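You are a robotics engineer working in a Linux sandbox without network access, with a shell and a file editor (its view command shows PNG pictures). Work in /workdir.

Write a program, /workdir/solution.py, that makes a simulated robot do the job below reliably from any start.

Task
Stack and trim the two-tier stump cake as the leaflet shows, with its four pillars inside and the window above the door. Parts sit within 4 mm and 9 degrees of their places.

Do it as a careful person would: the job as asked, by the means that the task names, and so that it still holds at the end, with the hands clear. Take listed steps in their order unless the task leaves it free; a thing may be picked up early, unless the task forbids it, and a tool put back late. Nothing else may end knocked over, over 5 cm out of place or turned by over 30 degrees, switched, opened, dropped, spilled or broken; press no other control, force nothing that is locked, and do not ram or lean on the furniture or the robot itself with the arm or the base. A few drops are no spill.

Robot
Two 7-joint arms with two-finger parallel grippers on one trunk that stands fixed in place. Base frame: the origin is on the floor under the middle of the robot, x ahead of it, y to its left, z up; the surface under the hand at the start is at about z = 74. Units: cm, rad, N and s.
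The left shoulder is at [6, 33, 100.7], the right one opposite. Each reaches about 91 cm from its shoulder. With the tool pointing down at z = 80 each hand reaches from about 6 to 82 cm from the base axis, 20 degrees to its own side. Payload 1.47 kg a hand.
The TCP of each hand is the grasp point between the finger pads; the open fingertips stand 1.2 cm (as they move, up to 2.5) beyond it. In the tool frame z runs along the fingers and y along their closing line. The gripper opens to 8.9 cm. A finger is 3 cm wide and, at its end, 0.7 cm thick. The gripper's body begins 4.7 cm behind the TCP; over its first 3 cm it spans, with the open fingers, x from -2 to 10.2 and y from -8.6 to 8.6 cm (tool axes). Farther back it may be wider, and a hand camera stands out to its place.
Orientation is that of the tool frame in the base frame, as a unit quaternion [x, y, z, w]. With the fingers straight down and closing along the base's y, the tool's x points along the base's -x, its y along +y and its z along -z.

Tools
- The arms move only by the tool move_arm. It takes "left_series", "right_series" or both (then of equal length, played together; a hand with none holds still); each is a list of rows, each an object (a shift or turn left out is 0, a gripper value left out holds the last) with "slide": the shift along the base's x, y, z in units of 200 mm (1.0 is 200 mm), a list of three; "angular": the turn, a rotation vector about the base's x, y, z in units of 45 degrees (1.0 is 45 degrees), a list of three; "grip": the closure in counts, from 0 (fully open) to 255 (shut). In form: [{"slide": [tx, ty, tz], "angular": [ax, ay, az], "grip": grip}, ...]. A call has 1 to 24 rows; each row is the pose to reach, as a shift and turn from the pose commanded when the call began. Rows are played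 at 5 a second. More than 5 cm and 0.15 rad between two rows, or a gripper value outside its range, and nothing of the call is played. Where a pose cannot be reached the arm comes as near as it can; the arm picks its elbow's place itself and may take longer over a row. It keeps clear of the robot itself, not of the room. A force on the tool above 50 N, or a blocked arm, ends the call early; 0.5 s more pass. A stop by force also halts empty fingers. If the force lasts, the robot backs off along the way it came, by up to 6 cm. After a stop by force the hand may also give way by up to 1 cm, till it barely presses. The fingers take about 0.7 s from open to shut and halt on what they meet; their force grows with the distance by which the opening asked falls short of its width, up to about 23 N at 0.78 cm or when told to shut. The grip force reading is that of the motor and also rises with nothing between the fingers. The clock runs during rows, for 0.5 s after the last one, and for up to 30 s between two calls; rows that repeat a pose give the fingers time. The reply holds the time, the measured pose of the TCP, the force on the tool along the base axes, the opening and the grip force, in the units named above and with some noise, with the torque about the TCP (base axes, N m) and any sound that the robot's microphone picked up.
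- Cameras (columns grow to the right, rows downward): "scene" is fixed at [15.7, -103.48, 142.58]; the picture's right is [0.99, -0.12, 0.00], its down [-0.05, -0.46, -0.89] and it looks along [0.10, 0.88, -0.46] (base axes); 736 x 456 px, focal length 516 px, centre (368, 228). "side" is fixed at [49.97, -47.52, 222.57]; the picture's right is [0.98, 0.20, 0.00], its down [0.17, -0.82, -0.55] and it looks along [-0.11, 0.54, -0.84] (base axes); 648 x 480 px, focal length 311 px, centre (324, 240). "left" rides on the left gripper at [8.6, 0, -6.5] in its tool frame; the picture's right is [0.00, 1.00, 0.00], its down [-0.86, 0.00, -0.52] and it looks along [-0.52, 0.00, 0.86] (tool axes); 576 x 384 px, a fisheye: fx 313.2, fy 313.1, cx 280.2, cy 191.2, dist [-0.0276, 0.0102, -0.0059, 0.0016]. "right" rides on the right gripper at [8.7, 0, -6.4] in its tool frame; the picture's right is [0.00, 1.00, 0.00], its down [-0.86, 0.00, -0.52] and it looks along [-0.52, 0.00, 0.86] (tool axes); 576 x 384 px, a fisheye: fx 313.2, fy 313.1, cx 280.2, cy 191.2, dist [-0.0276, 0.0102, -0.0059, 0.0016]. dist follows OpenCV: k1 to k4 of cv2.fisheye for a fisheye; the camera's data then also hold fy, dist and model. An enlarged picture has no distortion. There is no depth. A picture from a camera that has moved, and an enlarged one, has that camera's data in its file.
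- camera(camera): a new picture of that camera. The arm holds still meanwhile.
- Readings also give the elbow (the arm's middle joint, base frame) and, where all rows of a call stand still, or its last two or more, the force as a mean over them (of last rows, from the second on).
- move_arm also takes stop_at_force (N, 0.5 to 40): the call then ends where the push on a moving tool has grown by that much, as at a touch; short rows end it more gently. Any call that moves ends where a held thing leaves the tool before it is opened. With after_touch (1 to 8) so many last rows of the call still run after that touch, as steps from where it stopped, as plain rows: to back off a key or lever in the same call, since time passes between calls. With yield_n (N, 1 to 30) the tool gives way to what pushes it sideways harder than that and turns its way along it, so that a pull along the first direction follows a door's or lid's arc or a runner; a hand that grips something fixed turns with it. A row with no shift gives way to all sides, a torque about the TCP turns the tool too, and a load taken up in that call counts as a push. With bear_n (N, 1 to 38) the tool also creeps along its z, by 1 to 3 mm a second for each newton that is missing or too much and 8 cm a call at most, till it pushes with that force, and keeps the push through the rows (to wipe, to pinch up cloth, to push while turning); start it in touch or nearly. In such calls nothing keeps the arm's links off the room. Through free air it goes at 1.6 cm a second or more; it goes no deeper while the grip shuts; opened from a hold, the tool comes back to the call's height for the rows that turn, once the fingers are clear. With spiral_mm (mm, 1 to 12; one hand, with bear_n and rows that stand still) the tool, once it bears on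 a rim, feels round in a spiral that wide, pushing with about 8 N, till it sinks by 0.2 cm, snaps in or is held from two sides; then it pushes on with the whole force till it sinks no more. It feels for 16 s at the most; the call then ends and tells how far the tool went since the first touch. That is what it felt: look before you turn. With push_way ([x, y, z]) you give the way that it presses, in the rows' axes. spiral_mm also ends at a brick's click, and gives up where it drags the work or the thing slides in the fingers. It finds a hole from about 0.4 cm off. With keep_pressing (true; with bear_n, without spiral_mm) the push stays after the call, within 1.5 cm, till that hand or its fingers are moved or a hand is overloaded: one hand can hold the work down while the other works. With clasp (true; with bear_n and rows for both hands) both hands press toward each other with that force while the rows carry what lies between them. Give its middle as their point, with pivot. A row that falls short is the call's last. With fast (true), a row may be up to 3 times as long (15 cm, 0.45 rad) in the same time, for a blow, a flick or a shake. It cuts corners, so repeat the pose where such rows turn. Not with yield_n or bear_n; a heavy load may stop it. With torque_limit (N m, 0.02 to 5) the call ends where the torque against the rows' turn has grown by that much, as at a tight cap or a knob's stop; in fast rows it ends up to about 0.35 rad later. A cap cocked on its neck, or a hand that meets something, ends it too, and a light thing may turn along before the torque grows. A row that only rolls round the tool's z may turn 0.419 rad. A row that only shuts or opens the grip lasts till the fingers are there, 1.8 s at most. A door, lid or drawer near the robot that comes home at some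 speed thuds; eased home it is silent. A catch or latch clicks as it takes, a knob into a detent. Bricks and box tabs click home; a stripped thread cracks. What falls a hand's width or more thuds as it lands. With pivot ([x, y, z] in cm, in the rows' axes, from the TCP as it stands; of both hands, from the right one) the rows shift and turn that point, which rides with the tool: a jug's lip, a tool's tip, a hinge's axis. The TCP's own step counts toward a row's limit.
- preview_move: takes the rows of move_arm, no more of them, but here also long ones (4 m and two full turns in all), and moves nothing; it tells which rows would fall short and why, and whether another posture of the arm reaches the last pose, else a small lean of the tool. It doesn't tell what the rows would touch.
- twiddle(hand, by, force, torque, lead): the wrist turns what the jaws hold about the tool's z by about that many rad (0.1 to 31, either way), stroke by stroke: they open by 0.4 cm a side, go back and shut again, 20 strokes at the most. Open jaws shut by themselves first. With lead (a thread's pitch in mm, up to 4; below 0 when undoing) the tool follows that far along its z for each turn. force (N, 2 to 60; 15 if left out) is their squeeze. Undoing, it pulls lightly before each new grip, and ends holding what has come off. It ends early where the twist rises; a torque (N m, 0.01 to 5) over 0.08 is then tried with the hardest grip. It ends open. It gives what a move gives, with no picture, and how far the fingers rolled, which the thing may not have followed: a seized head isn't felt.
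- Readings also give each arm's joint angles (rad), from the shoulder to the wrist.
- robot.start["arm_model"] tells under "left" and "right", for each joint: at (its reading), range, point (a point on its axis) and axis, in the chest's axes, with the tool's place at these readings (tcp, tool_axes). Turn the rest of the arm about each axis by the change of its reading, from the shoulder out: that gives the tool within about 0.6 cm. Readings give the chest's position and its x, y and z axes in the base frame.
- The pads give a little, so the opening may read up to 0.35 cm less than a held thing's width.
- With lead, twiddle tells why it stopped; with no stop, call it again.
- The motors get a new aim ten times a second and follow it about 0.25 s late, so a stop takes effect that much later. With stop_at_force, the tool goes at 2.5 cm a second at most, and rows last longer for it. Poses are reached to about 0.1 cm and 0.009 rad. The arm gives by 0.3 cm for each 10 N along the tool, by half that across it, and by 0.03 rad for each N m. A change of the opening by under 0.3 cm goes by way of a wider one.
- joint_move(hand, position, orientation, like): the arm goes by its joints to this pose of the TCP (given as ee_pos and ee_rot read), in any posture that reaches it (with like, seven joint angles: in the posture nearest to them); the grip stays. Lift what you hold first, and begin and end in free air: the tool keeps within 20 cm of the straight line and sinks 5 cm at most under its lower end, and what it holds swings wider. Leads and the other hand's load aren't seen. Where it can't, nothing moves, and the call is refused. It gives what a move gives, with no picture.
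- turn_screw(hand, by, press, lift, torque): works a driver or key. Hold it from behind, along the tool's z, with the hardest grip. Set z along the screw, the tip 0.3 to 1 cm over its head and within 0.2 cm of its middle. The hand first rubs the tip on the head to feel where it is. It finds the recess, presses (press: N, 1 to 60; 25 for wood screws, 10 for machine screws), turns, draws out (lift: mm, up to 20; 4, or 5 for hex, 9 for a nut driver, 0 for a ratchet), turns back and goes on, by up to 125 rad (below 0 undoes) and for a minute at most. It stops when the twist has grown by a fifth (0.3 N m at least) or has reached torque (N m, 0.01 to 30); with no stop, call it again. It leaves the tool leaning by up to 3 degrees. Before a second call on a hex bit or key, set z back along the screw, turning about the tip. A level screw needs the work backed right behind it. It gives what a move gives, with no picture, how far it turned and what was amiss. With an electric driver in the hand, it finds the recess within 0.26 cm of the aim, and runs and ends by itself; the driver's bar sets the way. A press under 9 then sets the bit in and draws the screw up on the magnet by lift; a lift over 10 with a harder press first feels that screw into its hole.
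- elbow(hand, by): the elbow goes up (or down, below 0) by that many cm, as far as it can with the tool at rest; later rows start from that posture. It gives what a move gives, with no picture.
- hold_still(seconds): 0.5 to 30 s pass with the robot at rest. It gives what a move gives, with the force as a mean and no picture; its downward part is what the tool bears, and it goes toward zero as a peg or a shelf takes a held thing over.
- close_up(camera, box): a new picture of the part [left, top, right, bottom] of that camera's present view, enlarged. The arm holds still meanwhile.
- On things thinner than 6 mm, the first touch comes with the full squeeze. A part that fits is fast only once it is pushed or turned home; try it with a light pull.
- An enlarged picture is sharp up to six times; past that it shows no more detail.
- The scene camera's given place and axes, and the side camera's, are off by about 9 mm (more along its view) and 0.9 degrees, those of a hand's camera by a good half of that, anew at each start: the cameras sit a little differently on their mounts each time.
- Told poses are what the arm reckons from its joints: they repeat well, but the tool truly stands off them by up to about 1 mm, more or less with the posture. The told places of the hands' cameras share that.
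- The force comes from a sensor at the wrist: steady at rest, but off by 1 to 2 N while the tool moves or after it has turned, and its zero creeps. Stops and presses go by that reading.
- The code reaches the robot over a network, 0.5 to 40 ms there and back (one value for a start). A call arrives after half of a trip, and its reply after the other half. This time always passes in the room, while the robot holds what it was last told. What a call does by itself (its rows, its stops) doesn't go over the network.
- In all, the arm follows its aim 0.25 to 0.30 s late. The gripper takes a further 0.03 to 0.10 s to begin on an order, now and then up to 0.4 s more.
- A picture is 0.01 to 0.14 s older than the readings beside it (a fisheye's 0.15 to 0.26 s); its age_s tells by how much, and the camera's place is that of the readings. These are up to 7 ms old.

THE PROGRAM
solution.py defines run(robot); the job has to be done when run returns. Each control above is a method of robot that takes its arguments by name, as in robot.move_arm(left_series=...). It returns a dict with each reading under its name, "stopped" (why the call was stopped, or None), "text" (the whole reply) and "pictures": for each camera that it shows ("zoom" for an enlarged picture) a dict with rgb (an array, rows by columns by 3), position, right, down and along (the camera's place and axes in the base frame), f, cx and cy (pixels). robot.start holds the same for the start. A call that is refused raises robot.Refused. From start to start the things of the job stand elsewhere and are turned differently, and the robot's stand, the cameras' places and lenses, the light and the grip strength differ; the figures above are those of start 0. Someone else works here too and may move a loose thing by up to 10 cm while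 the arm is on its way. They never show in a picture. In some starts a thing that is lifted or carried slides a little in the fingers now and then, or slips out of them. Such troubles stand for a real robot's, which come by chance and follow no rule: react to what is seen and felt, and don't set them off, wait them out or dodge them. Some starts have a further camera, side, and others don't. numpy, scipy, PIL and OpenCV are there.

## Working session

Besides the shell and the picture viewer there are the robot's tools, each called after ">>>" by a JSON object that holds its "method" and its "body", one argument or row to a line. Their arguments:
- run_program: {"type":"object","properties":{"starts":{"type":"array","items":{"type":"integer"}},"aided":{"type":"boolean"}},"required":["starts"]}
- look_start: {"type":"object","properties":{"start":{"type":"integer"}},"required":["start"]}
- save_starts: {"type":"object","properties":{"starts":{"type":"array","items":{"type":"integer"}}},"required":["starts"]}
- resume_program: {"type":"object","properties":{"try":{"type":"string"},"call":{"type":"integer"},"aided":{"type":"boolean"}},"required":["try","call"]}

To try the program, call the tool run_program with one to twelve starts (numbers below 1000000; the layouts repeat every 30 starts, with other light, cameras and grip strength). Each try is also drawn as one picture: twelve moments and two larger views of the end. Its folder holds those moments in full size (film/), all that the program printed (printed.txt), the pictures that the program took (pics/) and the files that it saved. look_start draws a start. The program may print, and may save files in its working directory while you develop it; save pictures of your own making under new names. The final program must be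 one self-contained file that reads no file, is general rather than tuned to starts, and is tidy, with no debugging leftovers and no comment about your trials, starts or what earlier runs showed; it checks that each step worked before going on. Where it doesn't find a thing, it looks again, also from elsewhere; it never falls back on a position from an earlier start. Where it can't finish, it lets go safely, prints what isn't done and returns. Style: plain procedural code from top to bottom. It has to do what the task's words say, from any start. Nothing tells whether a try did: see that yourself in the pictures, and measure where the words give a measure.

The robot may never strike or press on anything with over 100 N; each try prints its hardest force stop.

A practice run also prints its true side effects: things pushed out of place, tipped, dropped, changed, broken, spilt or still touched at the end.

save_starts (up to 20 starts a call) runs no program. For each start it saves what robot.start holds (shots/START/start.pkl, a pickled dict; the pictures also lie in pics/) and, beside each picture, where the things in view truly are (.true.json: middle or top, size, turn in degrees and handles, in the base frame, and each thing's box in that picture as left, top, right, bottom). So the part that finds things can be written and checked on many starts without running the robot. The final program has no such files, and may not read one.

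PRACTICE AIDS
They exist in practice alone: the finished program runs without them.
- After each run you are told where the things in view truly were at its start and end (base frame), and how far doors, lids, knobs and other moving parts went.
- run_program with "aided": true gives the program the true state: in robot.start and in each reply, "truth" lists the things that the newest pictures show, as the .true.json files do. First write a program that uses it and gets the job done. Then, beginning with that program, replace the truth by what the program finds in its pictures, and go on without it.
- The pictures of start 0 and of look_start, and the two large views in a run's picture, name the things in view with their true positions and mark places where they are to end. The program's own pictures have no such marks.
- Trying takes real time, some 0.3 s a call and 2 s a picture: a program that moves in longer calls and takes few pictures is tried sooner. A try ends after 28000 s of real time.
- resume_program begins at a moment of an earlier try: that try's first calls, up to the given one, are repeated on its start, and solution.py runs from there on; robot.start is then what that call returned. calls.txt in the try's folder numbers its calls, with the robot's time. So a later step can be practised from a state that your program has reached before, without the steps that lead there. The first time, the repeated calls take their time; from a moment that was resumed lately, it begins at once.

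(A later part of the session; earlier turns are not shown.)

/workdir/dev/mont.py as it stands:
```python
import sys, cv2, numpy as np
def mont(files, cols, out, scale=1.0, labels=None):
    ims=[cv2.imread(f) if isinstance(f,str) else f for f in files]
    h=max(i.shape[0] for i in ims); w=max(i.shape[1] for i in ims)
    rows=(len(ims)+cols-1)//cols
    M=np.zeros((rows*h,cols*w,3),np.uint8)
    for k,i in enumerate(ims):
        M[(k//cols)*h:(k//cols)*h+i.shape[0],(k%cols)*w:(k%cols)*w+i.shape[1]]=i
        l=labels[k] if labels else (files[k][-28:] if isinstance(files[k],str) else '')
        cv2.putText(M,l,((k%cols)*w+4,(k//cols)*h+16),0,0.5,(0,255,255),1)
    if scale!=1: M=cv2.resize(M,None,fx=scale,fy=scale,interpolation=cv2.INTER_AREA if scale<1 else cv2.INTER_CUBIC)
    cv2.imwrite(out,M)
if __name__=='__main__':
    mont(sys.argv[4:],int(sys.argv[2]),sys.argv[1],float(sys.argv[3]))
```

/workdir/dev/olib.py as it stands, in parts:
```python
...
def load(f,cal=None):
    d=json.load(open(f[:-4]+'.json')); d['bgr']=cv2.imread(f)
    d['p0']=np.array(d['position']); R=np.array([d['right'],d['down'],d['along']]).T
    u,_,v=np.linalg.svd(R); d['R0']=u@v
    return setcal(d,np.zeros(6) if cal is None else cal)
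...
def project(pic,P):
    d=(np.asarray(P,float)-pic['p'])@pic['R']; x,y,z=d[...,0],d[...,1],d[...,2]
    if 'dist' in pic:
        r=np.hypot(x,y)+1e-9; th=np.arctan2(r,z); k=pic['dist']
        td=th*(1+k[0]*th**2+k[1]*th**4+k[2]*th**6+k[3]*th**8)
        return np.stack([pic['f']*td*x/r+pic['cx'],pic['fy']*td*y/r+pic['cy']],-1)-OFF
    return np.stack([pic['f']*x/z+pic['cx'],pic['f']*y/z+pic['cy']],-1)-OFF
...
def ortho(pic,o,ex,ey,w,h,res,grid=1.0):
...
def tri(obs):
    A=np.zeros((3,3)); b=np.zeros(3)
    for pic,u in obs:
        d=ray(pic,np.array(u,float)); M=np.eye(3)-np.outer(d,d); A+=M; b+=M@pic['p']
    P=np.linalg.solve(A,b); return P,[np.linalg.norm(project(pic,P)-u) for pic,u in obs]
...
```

>>> {"method": "run_program", "body": {
  "starts": [1],
  "aided": true
}}

```text
start 1: the program ran to its end; ended at 202 s after 148 calls; force stops 0; side effects: stump tier is still touched; picture: runs/006_start1/film.png
truly, at the start (base frame, cm): large stump tier middle [46.5, -5.0, 79.1], turned -92.0 degrees; cake pillar middle [59.3, 31.3, 79.1], turned -88.0 degrees; cake pillar middle [59.5, 26.1, 79.1], turned -88.0 degrees; cake pillar middle [59.6, 20.9, 79.1], turned -88.0 degrees; cake pillar middle [59.7, 15.7, 79.1], turned -88.0 degrees; small stump tier middle [50.9, -36.1, 80.6], turned -88.0 degrees; beeswax candle middle [53.9, 26.3, 78.2], turned -88.0 degrees; beeswax candle middle [54.0, 22.3, 78.2], turned -88.0 degrees; beeswax candle middle [54.1, 18.3, 78.2], turned -88.0 degrees; marzipan toadstool middle [30.6, 14.4, 75.0], turned -157.0 degrees; marzipan toadstool middle [45.9, 37.7, 75.0], turned 122.0 degrees; marzipan shelf fungus middle [35.5, -32.6, 75.5], turned 176.0 degrees; marzipan shelf fungus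 middle [27.9, -41.0, 74.7], turned -78.0 degrees; marzipan shelf fungus middle [38.4, -51.8, 74.7], turned -147.0 degrees; marzipan fairy door middle [40.7, 29.1, 76.6], turned -159.0 degrees; marble door board middle [38.2, 20.0, 74.4], turned -90.0 degrees
truly, at the end (base frame, cm): large stump tier middle [46.5, -5.0, 79.0], turned -92.0 degrees; cake pillar middle [50.6, -7.2, 79.8], turned -83.0 degrees; cake pillar middle [50.8, -3.1, 79.8], turned -85.0 degrees; cake pillar middle [44.8, -3.4, 84.9], turned -173.0 degrees; cake pillar middle [46.5, -3.0, 79.8], turned -96.0 degrees; small stump tier middle [51.1, -36.2, 83.5], turned -87.0 degrees; beeswax candle middle [53.8, 26.3, 78.2], turned -89.0 degrees; beeswax candle middle [53.9, 22.3, 78.2], turned -89.0 degrees; beeswax candle middle [54.0, 18.3, 78.2], turned -88.0 degrees; marzipan toadstool middle [30.6, 14.4, 75.0], turned -157.0 degrees; marzipan toadstool middle [45.9, 37.7, 75.0], turned 122.0 degrees; marzipan shelf fungus middle [35.5, -32.6, 75.5], turned 176.0 degrees; marzipan shelf fungus middle [27.9, -41.0, 74.7], turned -78.0 degrees; marzipan shelf fungus middle [38.4, -51.8, 74.7], turned -147.0 degrees; marzipan fairy door middle [40.7, 29.1, 76.6], turned -159.0 degrees; pastry ring middle [50.9, -36.1, 76.0], turned -88.0 degrees
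one []
{'name': 'small stump tier', 'centre': [50.9, -36.1, 80.6], 'size': [12.0, 12.0, 7.3], 'yaw': -88.0, 'tilt': 0, 'foot_top_z': [77.0, 84.3]}
in 2.6 [48.91, -34.42, 81.79] F [0.1, 0.1, -0.3] T [-0.02, 0.01, 0.0] o 8.87 0.0 None []
{'name': 'small stump tier', 'centre': [50.9, -36.1, 80.6], 'size': [12.0, 12.0, 7.3], 'yaw': -88.0, 'tilt': 0, 'foot_top_z': [77.0, 84.3]}
in 2.4 [49.11, -34.58, 81.79] F [0.0, 0.1, 0.3] T [-0.02, -0.01, -0.01] o 8.87 0.0 None []
{'name': 'small stump tier', 'centre': [50.9, -36.1, 80.6], 'size': [12.0, 12.0, 7.3], 'yaw': -88.0, 'tilt': 0, 'foot_top_z': [77.0, 84.3]}
in 2.2 [49.18, -34.69, 81.79] F [0.0, -0.1, -0.1] T [0.02, 0.01, 0.0] o 8.87 0.0 None []
{'name': 'small stump tier', 'centre': [50.9, -36.1, 80.6], 'size': [12.0, 12.0, 7.3], 'yaw': -88.0, 'tilt': 0, 'foot_top_z': [77.0, 84.3]}
in 2.0 [49.35, -34.83, 81.79] F [-0.1, 0.0, -0.1] T [0.0, -0.01, 0.0] o 8.87 0.0 None []
{'name': 'small stump tier', 'centre': [50.9, -36.1, 80.6], 'size': [12.0, 12.0, 7.3], 'yaw': -88.0, 'tilt': 0, 'foot_top_z': [77.0, 84.3]}
STOP stopped in row 2 (right hand): the force on the tool changed by as much as was asked; the commanded pose now lies on the row's line, as far along as the tool got
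in 1.5 [49.48, -34.86, 81.78] F [0.1, 0.0, 0.0] T [-0.01, 0.01, 0.0] o 8.87 0.1 stopped in row 2 (right hand): the force on the tool changed by as much as was asked; the commanded pose now lies on the row's line, as far along as the tool got ["stopped in row 2 (right hand): the force on the tool changed by as much as was asked; the commanded pose now lies on the row's line, as far along as the tool got"]
{'name': 'small stump tier', 'centre': [51.1, -36.2, 80.6], 'size': [12.0, 12.0, 7.3], 'yaw': -87.0, 'tilt': 0, 'foot_top_z': [77.0, 84.3]}
shut [49.47, -34.84, 81.9] F [-1.3, 0.1, 3.2] T [-0.03, 0.0, 0.0] o 8.21 21.6 None []
[{'name': 'small stump tier', 'centre': [51.1, -36.2, 80.6], 'size': [12.0, 12.0, 7.3], 'yaw': -87.0, 'tilt': 0, 'foot_top_z': [77.0, 84.3]}]
lift [49.42, -34.85, 82.73] F [0.0, 0.0, -3.1] T [0.04, 0.04, 0.0] o 8.15 21.5 None []
[{'name': 'small stump tier', 'centre': [51.0, -36.2, 81.5], 'size': [12.0, 12.0, 7.3], 'yaw': -87.0, 'tilt': 0, 'foot_top_z': [77.8, 85.1]}]
lift [49.44, -34.87, 84.79] F [0.0, 0.1, -3.1] T [0.02, 0.05, 0.0] o 8.15 21.3 None []
[{'name': 'small stump tier', 'centre': [51.1, -36.2, 83.5], 'size': [12.0, 12.0, 7.3], 'yaw': -87.0, 'tilt': 0, 'foot_top_z': [79.9, 87.2]}]
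calls 148 real 128.88699007034302
```

```bash
cd /workdir; cat runs/006*/printed.txt | sed "s/'size': [^]]*\], //g; s/'name': //g; s/, 'box': [^]]*\]//g" | cut -c1-260 | grep -v '^left \[\|^right \['; ls runs/006*/pics/*.png | xargs -n1 basename | tr '\n' ' '
```

```text
slot [28.56, -5.04, 82.47] F [0.4, -0.6, 0.5] T [0.09, 0.08, 0.03] o 8.87 0.1 None ['5.45 times; it has an f, cx and cy of its own']
slot [31.38, -5.03, 85.38] F [-0.1, 0.2, 0.1] T [-0.03, -0.02, 0.01] o 8.87 0.0 None ['5.45 times; it has an f, cx and cy of its own']
slot [34.5, -18.36, 85.02] F [0.1, 0.9, 0.4] T [-0.15, 0.04, 0.0] o 8.87 0.0 None ['5.45 times; it has an f, cx and cy of its own']
slot [36.42, -16.26, 87.85] F [0.9, 0.3, 0.9] T [-0.04, 0.13, 0.01] o 8.87 0.1 None ['5.45 times; it has an f, cx and cy of its own']
slot [40.33, -21.85, 83.02] F [0.5, 1.4, 0.9] T [-0.25, 0.11, 0.03] o 8.87 0.0 None ['5.44 times; it has an f, cx and cy of its own']
slot [41.32, -19.2, 85.85] F [1.0, 0.8, 1.1] T [-0.11, 0.15, 0.01] o 8.87 0.1 None ['5.45 times; it has an f, cx and cy of its own']
slot [34.48, 8.3, 84.99] F [0.8, 0.5, 1.0] T [-0.03, 0.16, -0.03] o 8.87 0.0 None ['5.45 times; it has an f, cx and cy of its own']
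slot [36.41, 6.21, 87.91] F [0.4, 0.8, 0.6] T [-0.12, 0.06, 0.03] o 8.87 0.1 None ['5.45 times; it has an f, cx and cy of its own']
grip 60 [41.99, -12.03, 106.03] F [1.4, 1.1, 1.3] T [-0.17, 0.22, 0.03] o 6.8 0.1 None []
grip 120 [41.99, -12.05, 106.03] F [1.2, 1.3, 1.3] T [-0.2, 0.2, 0.03] o 4.68 0.0 None []
grip 180 [41.99, -12.04, 106.03] F [1.3, 1.2, 1.3] T [-0.18, 0.21, 0.03] o 2.59 0.2 None []
grip 220 [41.99, -12.04, 106.03] F [1.4, 1.1, 1.1] T [-0.17, 0.22, 0.03] o 1.21 0.0 None []
grip 255 [41.99, -12.04, 106.03] F [1.2, 1.1, 1.3] T [-0.15, 0.19, 0.03] o 0.0 19.4 None []
down [59.26, 31.31, 83.9] F [-1.4, -0.3, -1.2] T [0.02, -0.22, 0.0] o 4.52 0.0 None []
shut [59.26, 31.31, 83.91] F [-1.5, -0.4, -1.0] T [0.04, -0.23, 0.0] o 1.8 23.8 None []
up [59.24, 31.3, 97.93] F [-1.3, -0.3, -1.2] T [0.01, -0.2, -0.01] o 1.8 23.8 None []
over [50.62, -7.29, 95.01] F [-1.3, -0.5, -1.2] T [0.04, -0.2, 0.0] o 1.8 24.3 None []
in [50.54, -7.23, 87.01] F [-3.0, 1.4, 1.3] T [-0.02, 0.07, 0.01] o 1.8 24.1 None []
open [50.67, -7.25, 87.0] F [-0.2, 0.1, -0.1] T [-0.02, -0.03, -0.01] o 3.2 0.0 None []
[{'cake pillar', 'centre': [50.6, -7.2, 79.8], 'yaw': -83.0, 'tilt': 0, 'foot_top_z': [75.2, 84.3]}]
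push [50.54, -7.25, 87.6] F [0.3, 0.0, 0.0] T [0.01, 0.05, 0.0] o 0.0 19.4 None []
push [50.55, -7.27, 87.17] F [0.0, -0.2, -0.1] T [0.03, 0.01, 0.0] o 0.0 18.7 None []
push [50.58, -7.26, 86.91] F [0.1, -0.2, -0.3] T [0.02, 0.01, 0.0] o 0.0 19.1 None []
push [50.57, -7.26, 86.72] F [-0.2, 0.1, 0.3] T [-0.04, -0.02, 0.0] o 0.0 18.4 None []
push [50.6, -7.3, 86.7] F [-0.3, 0.3, 2.9] T [-0.01, 0.01, 0.0] o 0.0 17.7 None []
SHORT left [50.62415253 -7.24529862 86.3       ] 0.4124739339152004 0.0029880781926720995 6]
right_mean force: [0.63, 0.2, 0.52]
right_ft_torque: [-0.02, 0.1, 0.02]
right_opening: 8.87
right_grip_force: 0.0
right_joint angles: [-0.225, -0.565, -0.122, 2.229, -0.063, 1.471, -2.937]
right_elbow: [-5.2, -31.1, 128.18]
left joints allow a turn about the tool's z of: [5.934, -0.698]
chest position: [-0.01, -0.02, 100.69]
chest axes: [[1.0, 0.0, 0.0002], [0.0, 1.0, 0.0], [-0.0002, 0.0, 1.0]]
push [50.59, -7.34, 86.7] F [-1.7, 0.6, 6.1] T [0.07, 0.09, 0.0] o 0.0 18.2 None []
SHORT left [50.62415253 -7.24529862 98.        ] 0.42332616679272156 0.0040000246668949685 0.002]
right_wrist_force: [0.6, 0.1, 0.7]
right_ft_torque: [0.0, 0.09, 0.02]
right_opening: 8.87
right_grip_force: 0.0
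right_joint angles: [-0.225, -0.565, -0.122, 2.229, -0.063, 1.471, -2.937]
right_elbow: [-5.2, -31.1, 128.18]
left joints allow a turn about the tool's z of: [5.934, -0.698]
chest position: [0.0, -0.02, 100.69]
chest axes: [[1.0, 0.0, -0.0001], [0.0, 1.0, 0.0], [0.0001, 0.0, 1.0]]
[{'cake pillar', 'centre': [50.6, -7.2, 79.8], 'yaw': -83.0, 'tilt': 0, 'foot_top_z': [75.2, 84.3]}] [{'large stump tier', 'centre': [46.5, -5.0, 79.1], 'yaw': -92.0, 'tilt': 0, 'foot_top_z': [74.0, 84.2]}]
down [59.46, 26.11, 83.87] F [0.2, -0.2, 0.2] T [0.02, 0.03, 0.0] o 4.55 0.1 None []
shut [59.46, 26.11, 83.88] F [0.2, -0.3, 0.3] T [0.04, 0.04, 0.0] o 1.8 24.3 None []
up [59.44, 26.14, 97.94] F [0.0, -0.3, -0.4] T [0.03, -0.01, -0.01] o 1.8 23.9 None []
over [50.89, -3.09, 95.04] F [-0.3, 0.1, 0.1] T [-0.02, -0.05, 0.0] o 1.8 24.4 None []
STOP stopped in row 1 (left hand): the force on the tool changed by as much as was asked; the commanded pose now lies on the row's line, as far along as the tool got
in [50.91, -3.14, 93.29] F [0.5, -0.2, -0.1] T [0.03, 0.07, 0.0] o 1.8 23.8 stopped in row 1 (left hand): the force on the tool changed by as much as was asked; the commanded pose now lies on the row's line, as far along as the tool got ["stopped in row 1 (lef
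open [50.88, -3.0, 93.32] F [0.4, 0.0, -0.4] T [-0.01, 0.06, 0.0] o 3.2 0.1 None []
[{'cake pillar', 'centre': [50.6, -7.2, 79.8], 'yaw': -83.0, 'tilt': 0, 'foot_top_z': [75.2, 84.3]}, {'cake pillar', 'centre': [50.6, -3.1, 88.7], 'yaw': -89.0, 'tilt': 5, 'foot_top_z': [84.1, 93.4]}]
STOP stopped in row 1 (left hand): the force on the tool changed by as much as was asked; the commanded pose now lies on the row's line, as far along as the tool got
push [50.88, -3.01, 90.84] F [0.4, -0.2, -0.3] T [0.03, 0.06, -0.01] o 1.8 24.1 stopped in row 1 (left hand): the force on the tool changed by as much as was asked; the commanded pose now lies on the row's line, as far along as the tool got ["stopped in row 1 
[{'cake pillar', 'centre': [50.6, -7.2, 79.8], 'yaw': -83.0, 'tilt': 0, 'foot_top_z': [75.2, 84.3]}, {'cake pillar', 'centre': [50.7, -3.1, 79.8], 'yaw': -85.0, 'tilt': 0, 'foot_top_z': [75.2, 84.3]}] [{'large stump tier', 'centre': [46.5, -5.0, 79.1], 'yaw': 
down [59.52, 20.93, 83.88] F [0.4, 0.2, -0.3] T [-0.03, 0.05, 0.0] o 4.52 0.0 None []
shut [59.52, 20.92, 83.9] F [0.4, 0.1, -0.2] T [-0.02, 0.06, 0.0] o 1.8 24.1 None []
up [59.54, 20.92, 98.0] F [0.0, 0.1, -0.3] T [-0.01, 0.0, 0.0] o 1.8 23.2 None []
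over [46.46, -7.28, 94.96] F [0.3, 0.4, -0.2] T [-0.06, 0.04, 0.0] o 1.8 23.7 None []
STOP stopped in row 1 (left hand): the force on the tool changed by as much as was asked; the commanded pose now lies on the row's line, as far along as the tool got
in [46.51, -7.29, 93.24] F [0.2, -0.2, -0.3] T [0.04, 0.03, 0.0] o 1.8 23.7 stopped in row 1 (left hand): the force on the tool changed by as much as was asked; the commanded pose now lies on the row's line, as far along as the tool got ["stopped in row 1 (lef
open [46.42, -7.29, 93.26] F [-0.2, 0.0, -0.2] T [0.0, -0.02, 0.0] o 3.2 0.1 None []
[{'cake pillar', 'centre': [50.6, -7.2, 79.8], 'yaw': -83.0, 'tilt': 0, 'foot_top_z': [75.2, 84.3]}, {'cake pillar', 'centre': [50.7, -3.1, 79.8], 'yaw': -85.0, 'tilt': 0, 'foot_top_z': [75.2, 84.3]}, {'cake pillar', 'centre': [46.1, -7.0, 88.7], 'yaw': -88.0,
SHORT left [46.42671106 -7.21872074 87.6       ] 0.4204298789699013 0.0028285051454196965 
right_mean force: [0.54, -0.11, 0.73]
right_ft_torque: [0.02, 0.07, 0.01]
right_opening: 8.87
right_grip_force: 0.0
right_joint angles: [-0.223, -0.567, -0.124, 2.231, -0.065, 1.471, -2.937]
right_elbow: [-5.2, -31.1, 128.18]
left joints allow a turn about the tool's z of: [6.109, -0.698]
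chest position: [-0.01, -0.02, 100.69]
chest axes: [[1.0, 0.0, 0.0001], [0.0, 1.0, 0.0], [-0.0001, 0.0, 1.0]]
push [46.43, -7.2, 88.02] F [0.3, -0.1, 6.1] T [0.01, 0.02, 0.01] o 0.0 18.1 None []
SHORT left [46.42671106 -7.21872074 87.2       ] 0.6572260114223556 0.005291324710121704 mean force: [0.47, -0.17, 0.74]
right_ft_torque: [0.04, 0.08, 0.02]
right_opening: 8.87
right_grip_force: 0.0
right_joint angles: [-0.223, -0.567, -0.124, 2.231, -0.065, 1.471, -2.937]
right_elbow: [-5.2, -31.1, 128.18]
left joints allow a turn about the tool's z of: [6.109, -0.698]
chest position: [-0.02, -0.01, 100.69]
chest axes: [[1.0, 0.0, 0.0003], [0.0, 1.0, -0.0001], [-0.0003, 0.0001, 1.0]]
push [46.48, -7.3, 87.85] F [-2.0, 2.2, 14.4] T [0.23, 0.04, 0.02] o 0.0 18.2 None []
STOP stopped in row 2 (left hand): the force on the tool changed by as much as was asked; the commanded pose now lies on the row's line, as far along as the tool got
push [46.59, -7.39, 87.91] F [-0.9, 0.5, 3.6] T [0.09, 0.01, 0.01] o 0.0 17.6 stopped in row 2 (left hand): the force on the tool changed by as much as was asked; the commanded pose now lies on the row's line, as far along as the tool got ["stopped in row 2 (l
SHORT left [46.42671106 -7.21872074 98.        ] 0.3300188686439599 0.0028283488748434716 001, 0.002]
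right_wrist_force: [0.5, -0.4, 0.6]
right_ft_torque: [0.06, 0.08, 0.02]
right_opening: 8.87
right_grip_force: 0.1
right_joint angles: [-0.223, -0.567, -0.124, 2.231, -0.065, 1.471, -2.937]
right_elbow: [-5.2, -31.1, 128.18]
left joints allow a turn about the tool's z of: [5.934, -0.698]
chest position: [0.0, -0.02, 100.69]
chest axes: [[1.0, 0.0, 0.0], [0.0, 1.0, 0.0], [0.0, 0.0, 1.0]]
[{'cake pillar', 'centre': [50.6, -7.2, 79.8], 'yaw': -83.0, 'tilt': 0, 'foot_top_z': [75.2, 84.3]}, {'cake pillar', 'centre': [50.8, -3.1, 79.8], 'yaw': -85.0, 'tilt': 0, 'foot_top_z': [75.2, 84.3]}, {'cake pillar', 'centre': [45.4, -3.3, 84.9], 'yaw': -174.0
down [59.72, 15.66, 83.9] F [0.2, 0.1, -0.2] T [-0.01, 0.03, -0.01] o 4.61 0.0 None []
shut [59.72, 15.66, 83.91] F [0.2, -0.2, -0.2] T [0.04, 0.03, -0.01] o 1.8 24.1 None []
up [59.68, 15.7, 97.96] F [0.2, -0.2, -0.7] T [0.02, 0.04, -0.01] o 1.8 24.1 None []
over [46.59, -2.94, 94.98] F [-0.2, -0.1, -0.1] T [0.01, -0.04, 0.0] o 1.8 23.4 None []
STOP stopped in row 1 (left hand): the force on the tool changed by as much as was asked; the commanded pose now lies on the row's line, as far along as the tool got
in [46.59, -2.96, 93.34] F [-0.3, 0.0, 0.2] T [0.04, 0.04, 0.0] o 1.8 23.9 stopped in row 1 (left hand): the force on the tool changed by as much as was asked; the commanded pose now lies on the row's line, as far along as the tool got ["stopped in row 1 (left
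open [46.59, -2.87, 93.38] F [-0.2, -0.1, 0.0] T [0.02, -0.03, 0.0] o 3.2 0.1 None []
[{'cake pillar', 'centre': [50.6, -7.2, 79.8], 'yaw': -83.0, 'tilt': 0, 'foot_top_z': [75.2, 84.3]}, {'cake pillar', 'centre': [50.8, -3.1, 79.8], 'yaw': -85.0, 'tilt': 0, 'foot_top_z': [75.2, 84.3]}, {'cake pillar', 'centre': [44.8, -3.4, 84.9], 'yaw': -173.0
[{'cake pillar', 'centre': [50.6, -7.2, 79.8], 'yaw': -83.0, 'tilt': 0, 'foot_top_z': [75.2, 84.3]}, {'cake pillar', 'centre': [50.8, -3.1, 79.8], 'yaw': -85.0, 'tilt': 0, 'foot_top_z': [75.2, 84.3]}, {'cake pillar', 'centre': [44.8, -3.4, 84.9], 'yaw': -173.0
beside [47.48, -33.17, 81.84] F [-0.3, -0.1, 0.0] T [0.02, -0.05, 0.0] o 8.87 0.1 None []
in 3.3 [48.38, -34.02, 81.8] F [-0.2, 0.1, 0.0] T [-0.01, -0.03, 0.0] o 8.87 0.1 None []
{'small stump tier', 'centre': [50.9, -36.1, 80.6], 'yaw': -88.0, 'tilt': 0, 'foot_top_z': [77.0, 84.3]}
in 3.0 [48.64, -34.16, 81.78] F [0.0, 0.1, -0.1] T [-0.01, 0.0, 0.0] o 8.87 0.0 None []
{'small stump tier', 'centre': [50.9, -36.1, 80.6], 'yaw': -88.0, 'tilt': 0, 'foot_top_z': [77.0, 84.3]}
in 2.8 [48.75, -34.29, 81.78] F [0.0, -0.2, 0.0] T [0.03, 0.0, 0.01] o 8.87 0.1 None []
{'small stump tier', 'centre': [50.9, -36.1, 80.6], 'yaw': -88.0, 'tilt': 0, 'foot_top_z': [77.0, 84.3]}
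in 2.6 [48.91, -34.42, 81.79] F [0.1, 0.1, -0.3] T [-0.02, 0.01, 0.0] o 8.87 0.0 None []
{'small stump tier', 'centre': [50.9, -36.1, 80.6], 'yaw': -88.0, 'tilt': 0, 'foot_top_z': [77.0, 84.3]}
in 2.4 [49.11, -34.58, 81.79] F [0.0, 0.1, 0.3] T [-0.02, -0.01, -0.01] o 8.87 0.0 None []
{'small stump tier', 'centre': [50.9, -36.1, 80.6], 'yaw': -88.0, 'tilt': 0, 'foot_top_z': [77.0, 84.3]}
in 2.2 [49.18, -34.69, 81.79] F [0.0, -0.1, -0.1] T [0.02, 0.01, 0.0] o 8.87 0.0 None []
{'small stump tier', 'centre': [50.9, -36.1, 80.6], 'yaw': -88.0, 'tilt': 0, 'foot_top_z': [77.0, 84.3]}
in 2.0 [49.35, -34.83, 81.79] F [-0.1, 0.0, -0.1] T [0.0, -0.01, 0.0] o 8.87 0.0 None []
{'small stump tier', 'centre': [50.9, -36.1, 80.6], 'yaw': -88.0, 'tilt': 0, 'foot_top_z': [77.0, 84.3]}
STOP stopped in row 2 (right hand): the force on the tool changed by as much as was asked; the commanded pose now lies on the row's line, as far along as the tool got
in 1.5 [49.48, -34.86, 81.78] F [0.1, 0.0, 0.0] T [-0.01, 0.01, 0.0] o 8.87 0.1 stopped in row 2 (right hand): the force on the tool changed by as much as was asked; the commanded pose now lies on the row's line, as far along as the tool got ["stopped in row 2
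{'small stump tier', 'centre': [51.1, -36.2, 80.6], 'yaw': -87.0, 'tilt': 0, 'foot_top_z': [77.0, 84.3]}
shut [49.47, -34.84, 81.9] F [-1.3, 0.1, 3.2] T [-0.03, 0.0, 0.0] o 8.21 21.6 None []
[{'small stump tier', 'centre': [51.1, -36.2, 80.6], 'yaw': -87.0, 'tilt': 0, 'foot_top_z': [77.0, 84.3]}]
lift [49.42, -34.85, 82.73] F [0.0, 0.0, -3.1] T [0.04, 0.04, 0.0] o 8.15 21.5 None []
[{'small stump tier', 'centre': [51.0, -36.2, 81.5], 'yaw': -87.0, 'tilt': 0, 'foot_top_z': [77.8, 85.1]}]
lift [49.44, -34.87, 84.79] F [0.0, 0.1, -3.1] T [0.02, 0.05, 0.0] o 8.15 21.3 None []
[{'small stump tier', 'centre': [51.1, -36.2, 83.5], 'yaw': -87.0, 'tilt': 0, 'foot_top_z': [79.9, 87.2]}]
calls 148 real 128.88699007034302
000_left.png 000_right.png 000_scene.png 000_side.png 009_zoom.png 011_zoom.png 017_zoom.png 019_zoom.png 025_zoom.png 028_zoom.png 034_zoom.png 036_zoom.png 044_zoom.png 048_zoom.png 053_zoom.png 058_zoom.png 060_zoom.png 069_left.png 072_left.png 075_zoom.png 079_left.png 091_left.png 099_zoom.png 103_left.png 108_left.png 117_zoom.png 120_left.png 128_left.png 136_zoom.png 140_left.png 144_left.png 151_right.png 154_right.png 156_right.png 158_right.png 160_right.png 162_right.png 164_right.png 166_right.png 168_right.png 171_right.png 173_right.png 175_right.png 
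```

```bash
cd /workdir/dev; python3 - <<'E'
from olib import *
d='../runs/006_start1/pics/'
cl=np.load('cal1l.npy')[:6]; X=np.load('cal1r.npy'); cr=X[:6]
L=lambda n:load(d+f'{n:03d}_zoom.png',cl); R=lambda n:load(d+f'{n:03d}_zoom.png',cr)
H=X[7:].reshape(-1,2); ex=(H[1]-H[0]+H[3]-H[2]); ex/=np.linalg.norm(ex); ex=np.r_[ex,0]; ez=np.array([0,0,1.]); ey=np.cross(ez,ex)
O=np.r_[H[:2].mean(0),X[6]]; print(O,math.degrees(math.atan2(ex[1],ex[0])),[( (h-O[:2])@ex[:2],(h-O[:2])@ey[:2]) for h in H])
ims=[]
for n,(a,z) in zip((9,11,17,19,25,28,34,36),[(2,77.5),(2,77.5),(50,80),(50,80),(72,78),(72,78),(-46,80),(-46,80)]):
    a=math.radians(a); u=ex*math.sin(a)-ey*math.cos(a); t=np.cross(ez,u)
    ims.append(ortho(R(n),O+10*u+(z-84.2)*ez,t,ez,5,4,.0125,0.5))
mont(ims,4,'/tmp/m1.png',1,['']*9)
g=np.array([42,-12,106.])
mont([ortho(L(44),g+[0,0,10],[-1,0,0],[0,0,1],28,28,.05),ortho(L(58),g+[0,0,10],[-1,0,0],[0,0,1],28,28,.05),ortho(L(60),g+[0,0,10],[-1,0,0],[0,0,1],28,28,.05),d+'048_zoom.png',d+'053_zoom.png',d+'075_zoom.png'],3,'/tmp/m2.png',1,['']*9)
E
```

```text
[46.453 -4.84  84.224] -91.83550970250288 [(np.float64(-2.1029229912517153), np.float64(-7.676444068144545e-05)), (np.float64(2.102922991251715), np.float64(7.676444068143123e-05)), (np.float64(-2.1043603063735756), np.float64(4.208341269198156)), (np.float64(2.100392695516885), np.float64(4.208187740316793)), (np.float64(-5.204737234600821), np.float64(-5.412960414759664)), (np.float64(5.011213620656186), np.float64(-5.610667884528683))]
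```

View /tmp/m1.png

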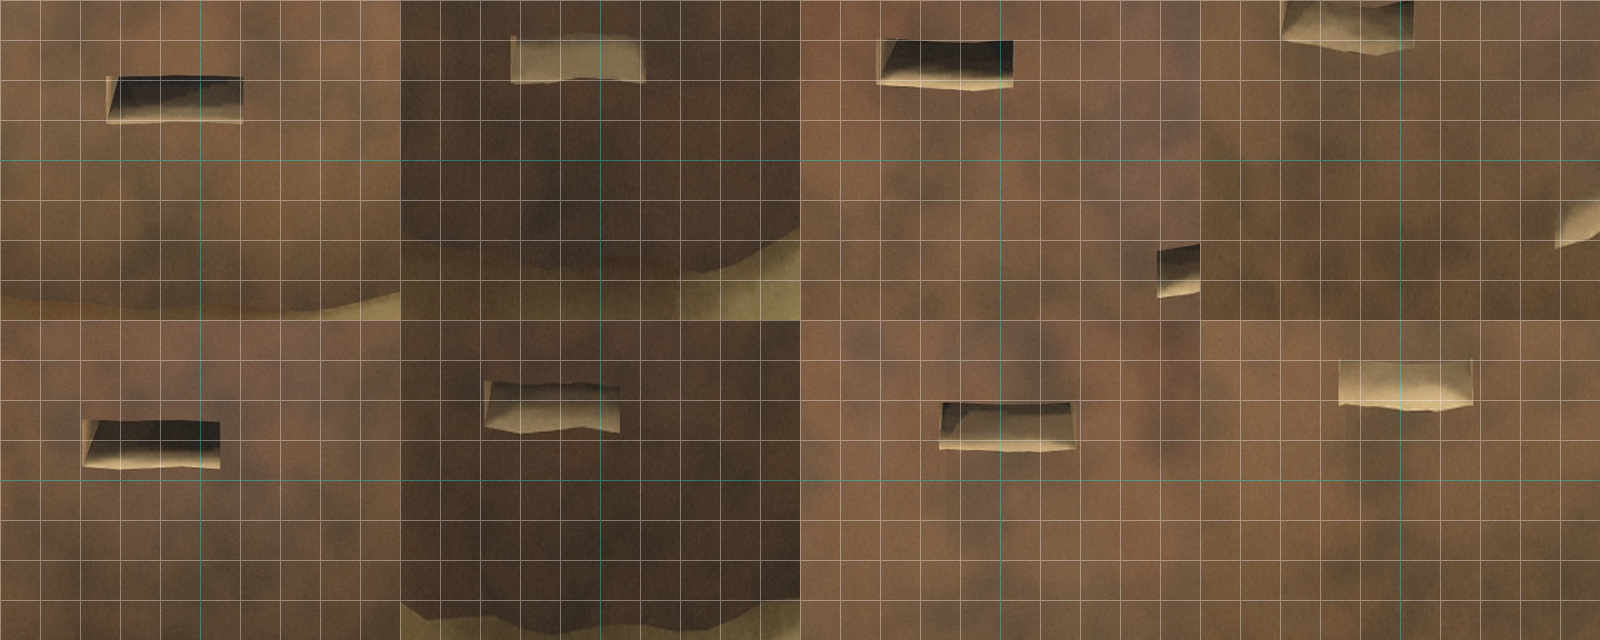

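View /tmp/m2.png

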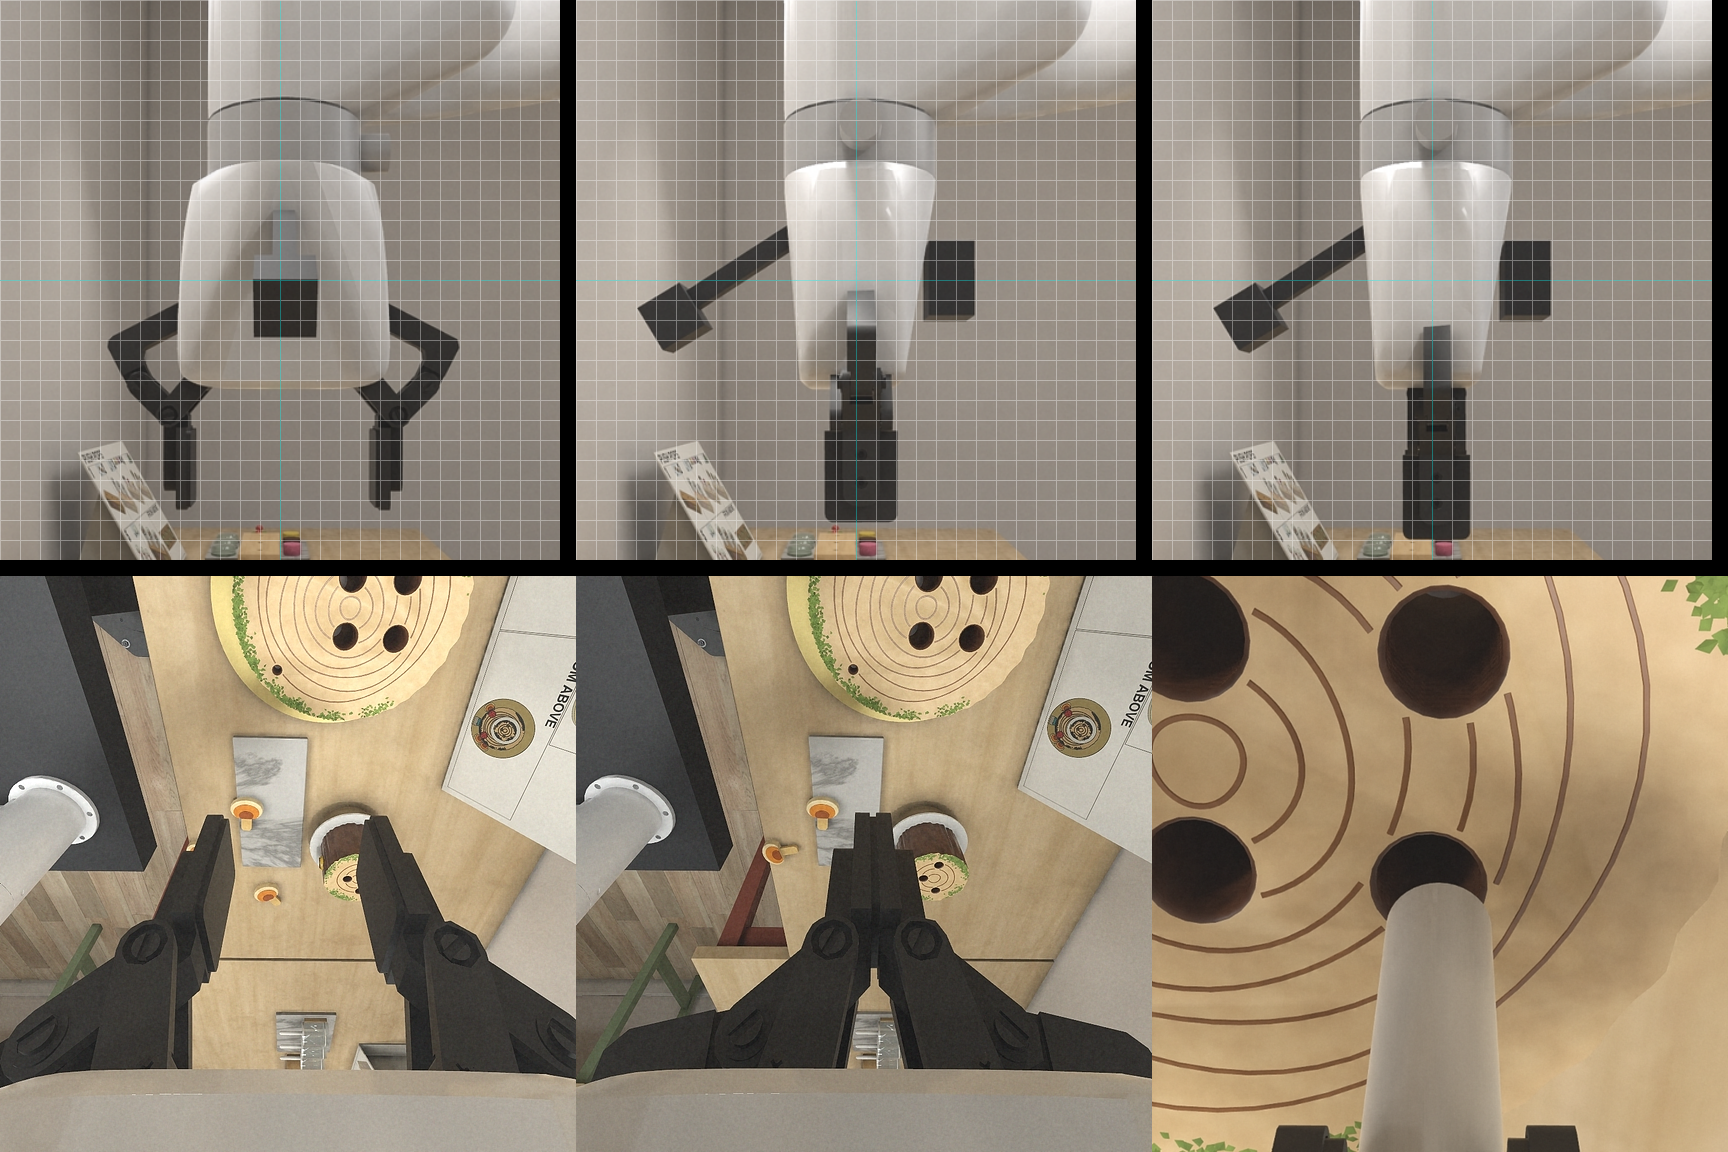

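```bash
cd /workdir/dev; python3 - <<'E'
from olib import *
d='../runs/006_start1/pics/'
X=np.load('cal1r.npy'); cr=X[:6]; R=lambda n:load(d+f'{n:03d}_zoom.png',cr)
H=X[7:].reshape(-1,2); ex=(H[1]-H[0]+H[3]-H[2]); ex/=np.linalg.norm(ex); ex=np.r_[ex,0]; ez=np.array([0,0,1.]); ey=np.cross(ez,ex)
O=np.r_[H[:2].mean(0),X[6]]
D=[((9,11),2,77.5,[[(107,76),(111,37)],[(243,76),(246,36)],[(107,123),(111,83)],[(243,123),(246,83)]]),
((17,19),50,80,[[(77,84),(81,41)],[(213,87),(214,48)]]),
((25,28),72,78,[[(83,100),(85,61)],[(220,103),(219,66)],[(82,146),(84,107)],[(220,148),(220,113)]]),
((34,36),-46,80,[[(141,83),(139,40)],[(273,83),(272,39)],[(139,129),(139,85)],[(276,128),(273,84)]])]
for ns,a,z,cs in D:
    a=math.radians(a); u=ex*math.sin(a)-ey*math.cos(a); t=np.cross(ez,u)
    for c in cs:
        obs=[(R(n),project(R(n),O+10*u+(z-84.2)*ez+t*(x-200)*.0125+ez*(160-y)*.0125)) for n,(x,y) in zip(ns,c)]
        P,e=tri(obs); l=np.array([(P-O)@ex,(P-O)@ey,(P-O)[2]]); print(l,'r',np.hypot(*l[:2]).round(2),'a',math.degrees(math.atan2(l[0],-l[1])),np.round(e,1))
    print()
ims=[]
for s in (0,2,9,10,14,15):
    a=ortho(load(f'../shots/{s}/pics/000_right.png'),[60,0,74],[0,-1,0],[1,0,0],140,100,.25,10)
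    b=ortho(load(f'../shots/{s}/pics/000_left.png'),[60,0,74],[0,-1,0],[1,0,0],140,100,.25,10)
    a[:,:200]=b[:,:200]; ims.append(a)
mont(ims,3,'/tmp/m1.png',1,[str(s) for s in (0,2,9,10,14,15)])
for s in range(20):
    T={}
    for f in glob.glob(f'/workdir/shots/{s}/pics/*.true.json'):
        for t in json.load(open(f))['things']: T[t['name']]=t
    print(s,[(k[:14],t['centre'],t['yaw'])+((t['size'],t['tilt']) if s<4 else ()) for k,t in T.items() if not k.endswith(('tier','pillar','candle','toadstool','fungus','door'))])
E
python3 -c "
import pickle
L,s=pickle.load(open('/workdir/runs/003_start0/log.pkl','rb'))" 2>/dev/null; python3 - <<'E'
import pickle,glob
seen=set()
for f in glob.glob('/workdir/runs/*/log.pkl'):
    for l in pickle.load(open(f,'rb'))[0]:
        for t in l[2].get('truth',[]):
            if t['name'] not in seen: seen.add(t['name']); print({k:v for k,v in t.items() if k!='box'}) if not t['name'].endswith(('tier','pillar','candle','toadstool','fungus','door')) else 0
E
```

```text
[-0.887 -9.299 -5.949] r 9.34 a -5.446300867675313 [1.1 1.1]
[ 0.891 -9.217 -5.956] r 9.26 a 5.523306209357506 [1.8 1.9]
[-0.887 -9.295 -6.563] r 9.34 a -5.452719083859495 [1.1 1.1]
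[ 0.892 -9.233 -6.563] r 9.28 a 5.51588177139376 [1.8 1.8]

[ 5.991 -7.137 -3.585] r 9.32 a 40.01310392292192 [0.8 0.8]
[ 7.196 -5.828 -3.591] r 9.26 a 50.99292824512673 [0.5 0.5]

[ 8.333 -4.322 -5.762] r 9.39 a 62.583539008928824 [0. 0.]
[ 8.921 -2.643 -5.784] r 9.3 a 73.49773385022077 [0.5 0.5]
[ 8.343 -4.338 -6.355] r 9.4 a 62.52923998845669 [0. 0.]
[ 8.973 -2.653 -6.345] r 9.36 a 73.5298302102652 [0.1 0.1]

[-7.163 -5.8   -3.574] r 9.22 a -51.0020239006947 [2.1 2.1]
[-5.932 -7.045 -3.583] r 9.21 a -40.10018802873115 [0.1 0.1]
[-7.17  -5.788 -4.178] r 9.21 a -51.08722516238936 [0.9 0.9]
[-5.927 -7.075 -4.165] r 9.23 a -39.95337851327161 [1.2 1.2]

0 [('marble door bo', [48.2, 30.0, 74.4], -90.0, [10.0, 10.0, 0.8], 0)]
1 [('marble door bo', [38.2, 20.0, 74.4], -90.0, [10.0, 10.0, 0.8], 0)]
2 [('marble marzipa', [52.2, -28.4, 74.4], -85.0, [24.0, 10.0, 0.8], 0)]
3 [('marble marzipa', [42.2, -38.5, 74.4], -90.0, [24.0, 10.0, 0.8], 0)]
4 [('marble door bo', [43.8, 27.4, 74.4], -115.0)]
5 [('marble door bo', [43.0, 33.2, 74.4], -108.0)]
6 [('marble door bo', [48.2, 20.0, 74.4], -90.0)]
7 [('marble door bo', [43.2, 30.0, 74.4], -90.0)]
8 [('marble door bo', [48.6, 28.9, 74.4], -109.0)]
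9 [('marble door bo', [48.2, 35.0, 74.4], -90.0)]
10 [('pastry ring', [53.9, -18.8, 76.0], -77.0)]
11 [('marble door bo', [48.2, 30.0, 74.4], -90.0)]
12 [('pastry ring', [57.1, -32.0, 76.0], -91.0)]
13 [('marble door bo', [43.2, 20.0, 74.4], -90.0)]
14 [('marble door bo', [54.6, 30.5, 74.4], -104.0)]
15 [('marble door bo', [37.6, 33.7, 74.4], -87.0)]
16 [('marble door bo', [48.0, 38.5, 74.4], -102.0)]
17 [('marble door bo', [46.0, 29.4, 74.4], -90.0)]
18 [('marble door bo', [44.2, 27.4, 74.4], -90.0)]
19 [('marble door bo', [56.9, 29.6, 74.4], -55.0)]
{'name': 'marble marzipan board', 'centre': [39.1, -32.4, 74.4], 'size': [24.0, 10.0, 0.8], 'yaw': -91.0, 'tilt': 0, 'foot_top_z': [74.0, 74.8]}
{'name': 'stump cake leaflet', 'centre': [73.7, -7.4, 87.3], 'size': [42.0, 19.3, 26.5], 'yaw': -90.0, 'tilt': 0, 'foot_top_z': [74.0, 100.5]}
{'name': 'marble door board', 'centre': [38.2, 20.0, 74.4], 'size': [10.0, 10.0, 0.8], 'yaw': -90.0, 'tilt': 0, 'foot_top_z': [74.0, 74.8]}
{'name': 'pillar block', 'centre': [56.7, 23.4, 75.4], 'size': [23.0, 10.0, 2.8], 'yaw': -88.0, 'tilt': 0, 'foot_top_z': [74.0, 76.8]}
{'name': 'pastry ring', 'centre': [50.9, -36.1, 76.0], 'size': [8.4, 8.4, 4.0], 'yaw': -88.0, 'tilt': 0, 'foot_top_z': [74.0, 78.0]}
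```

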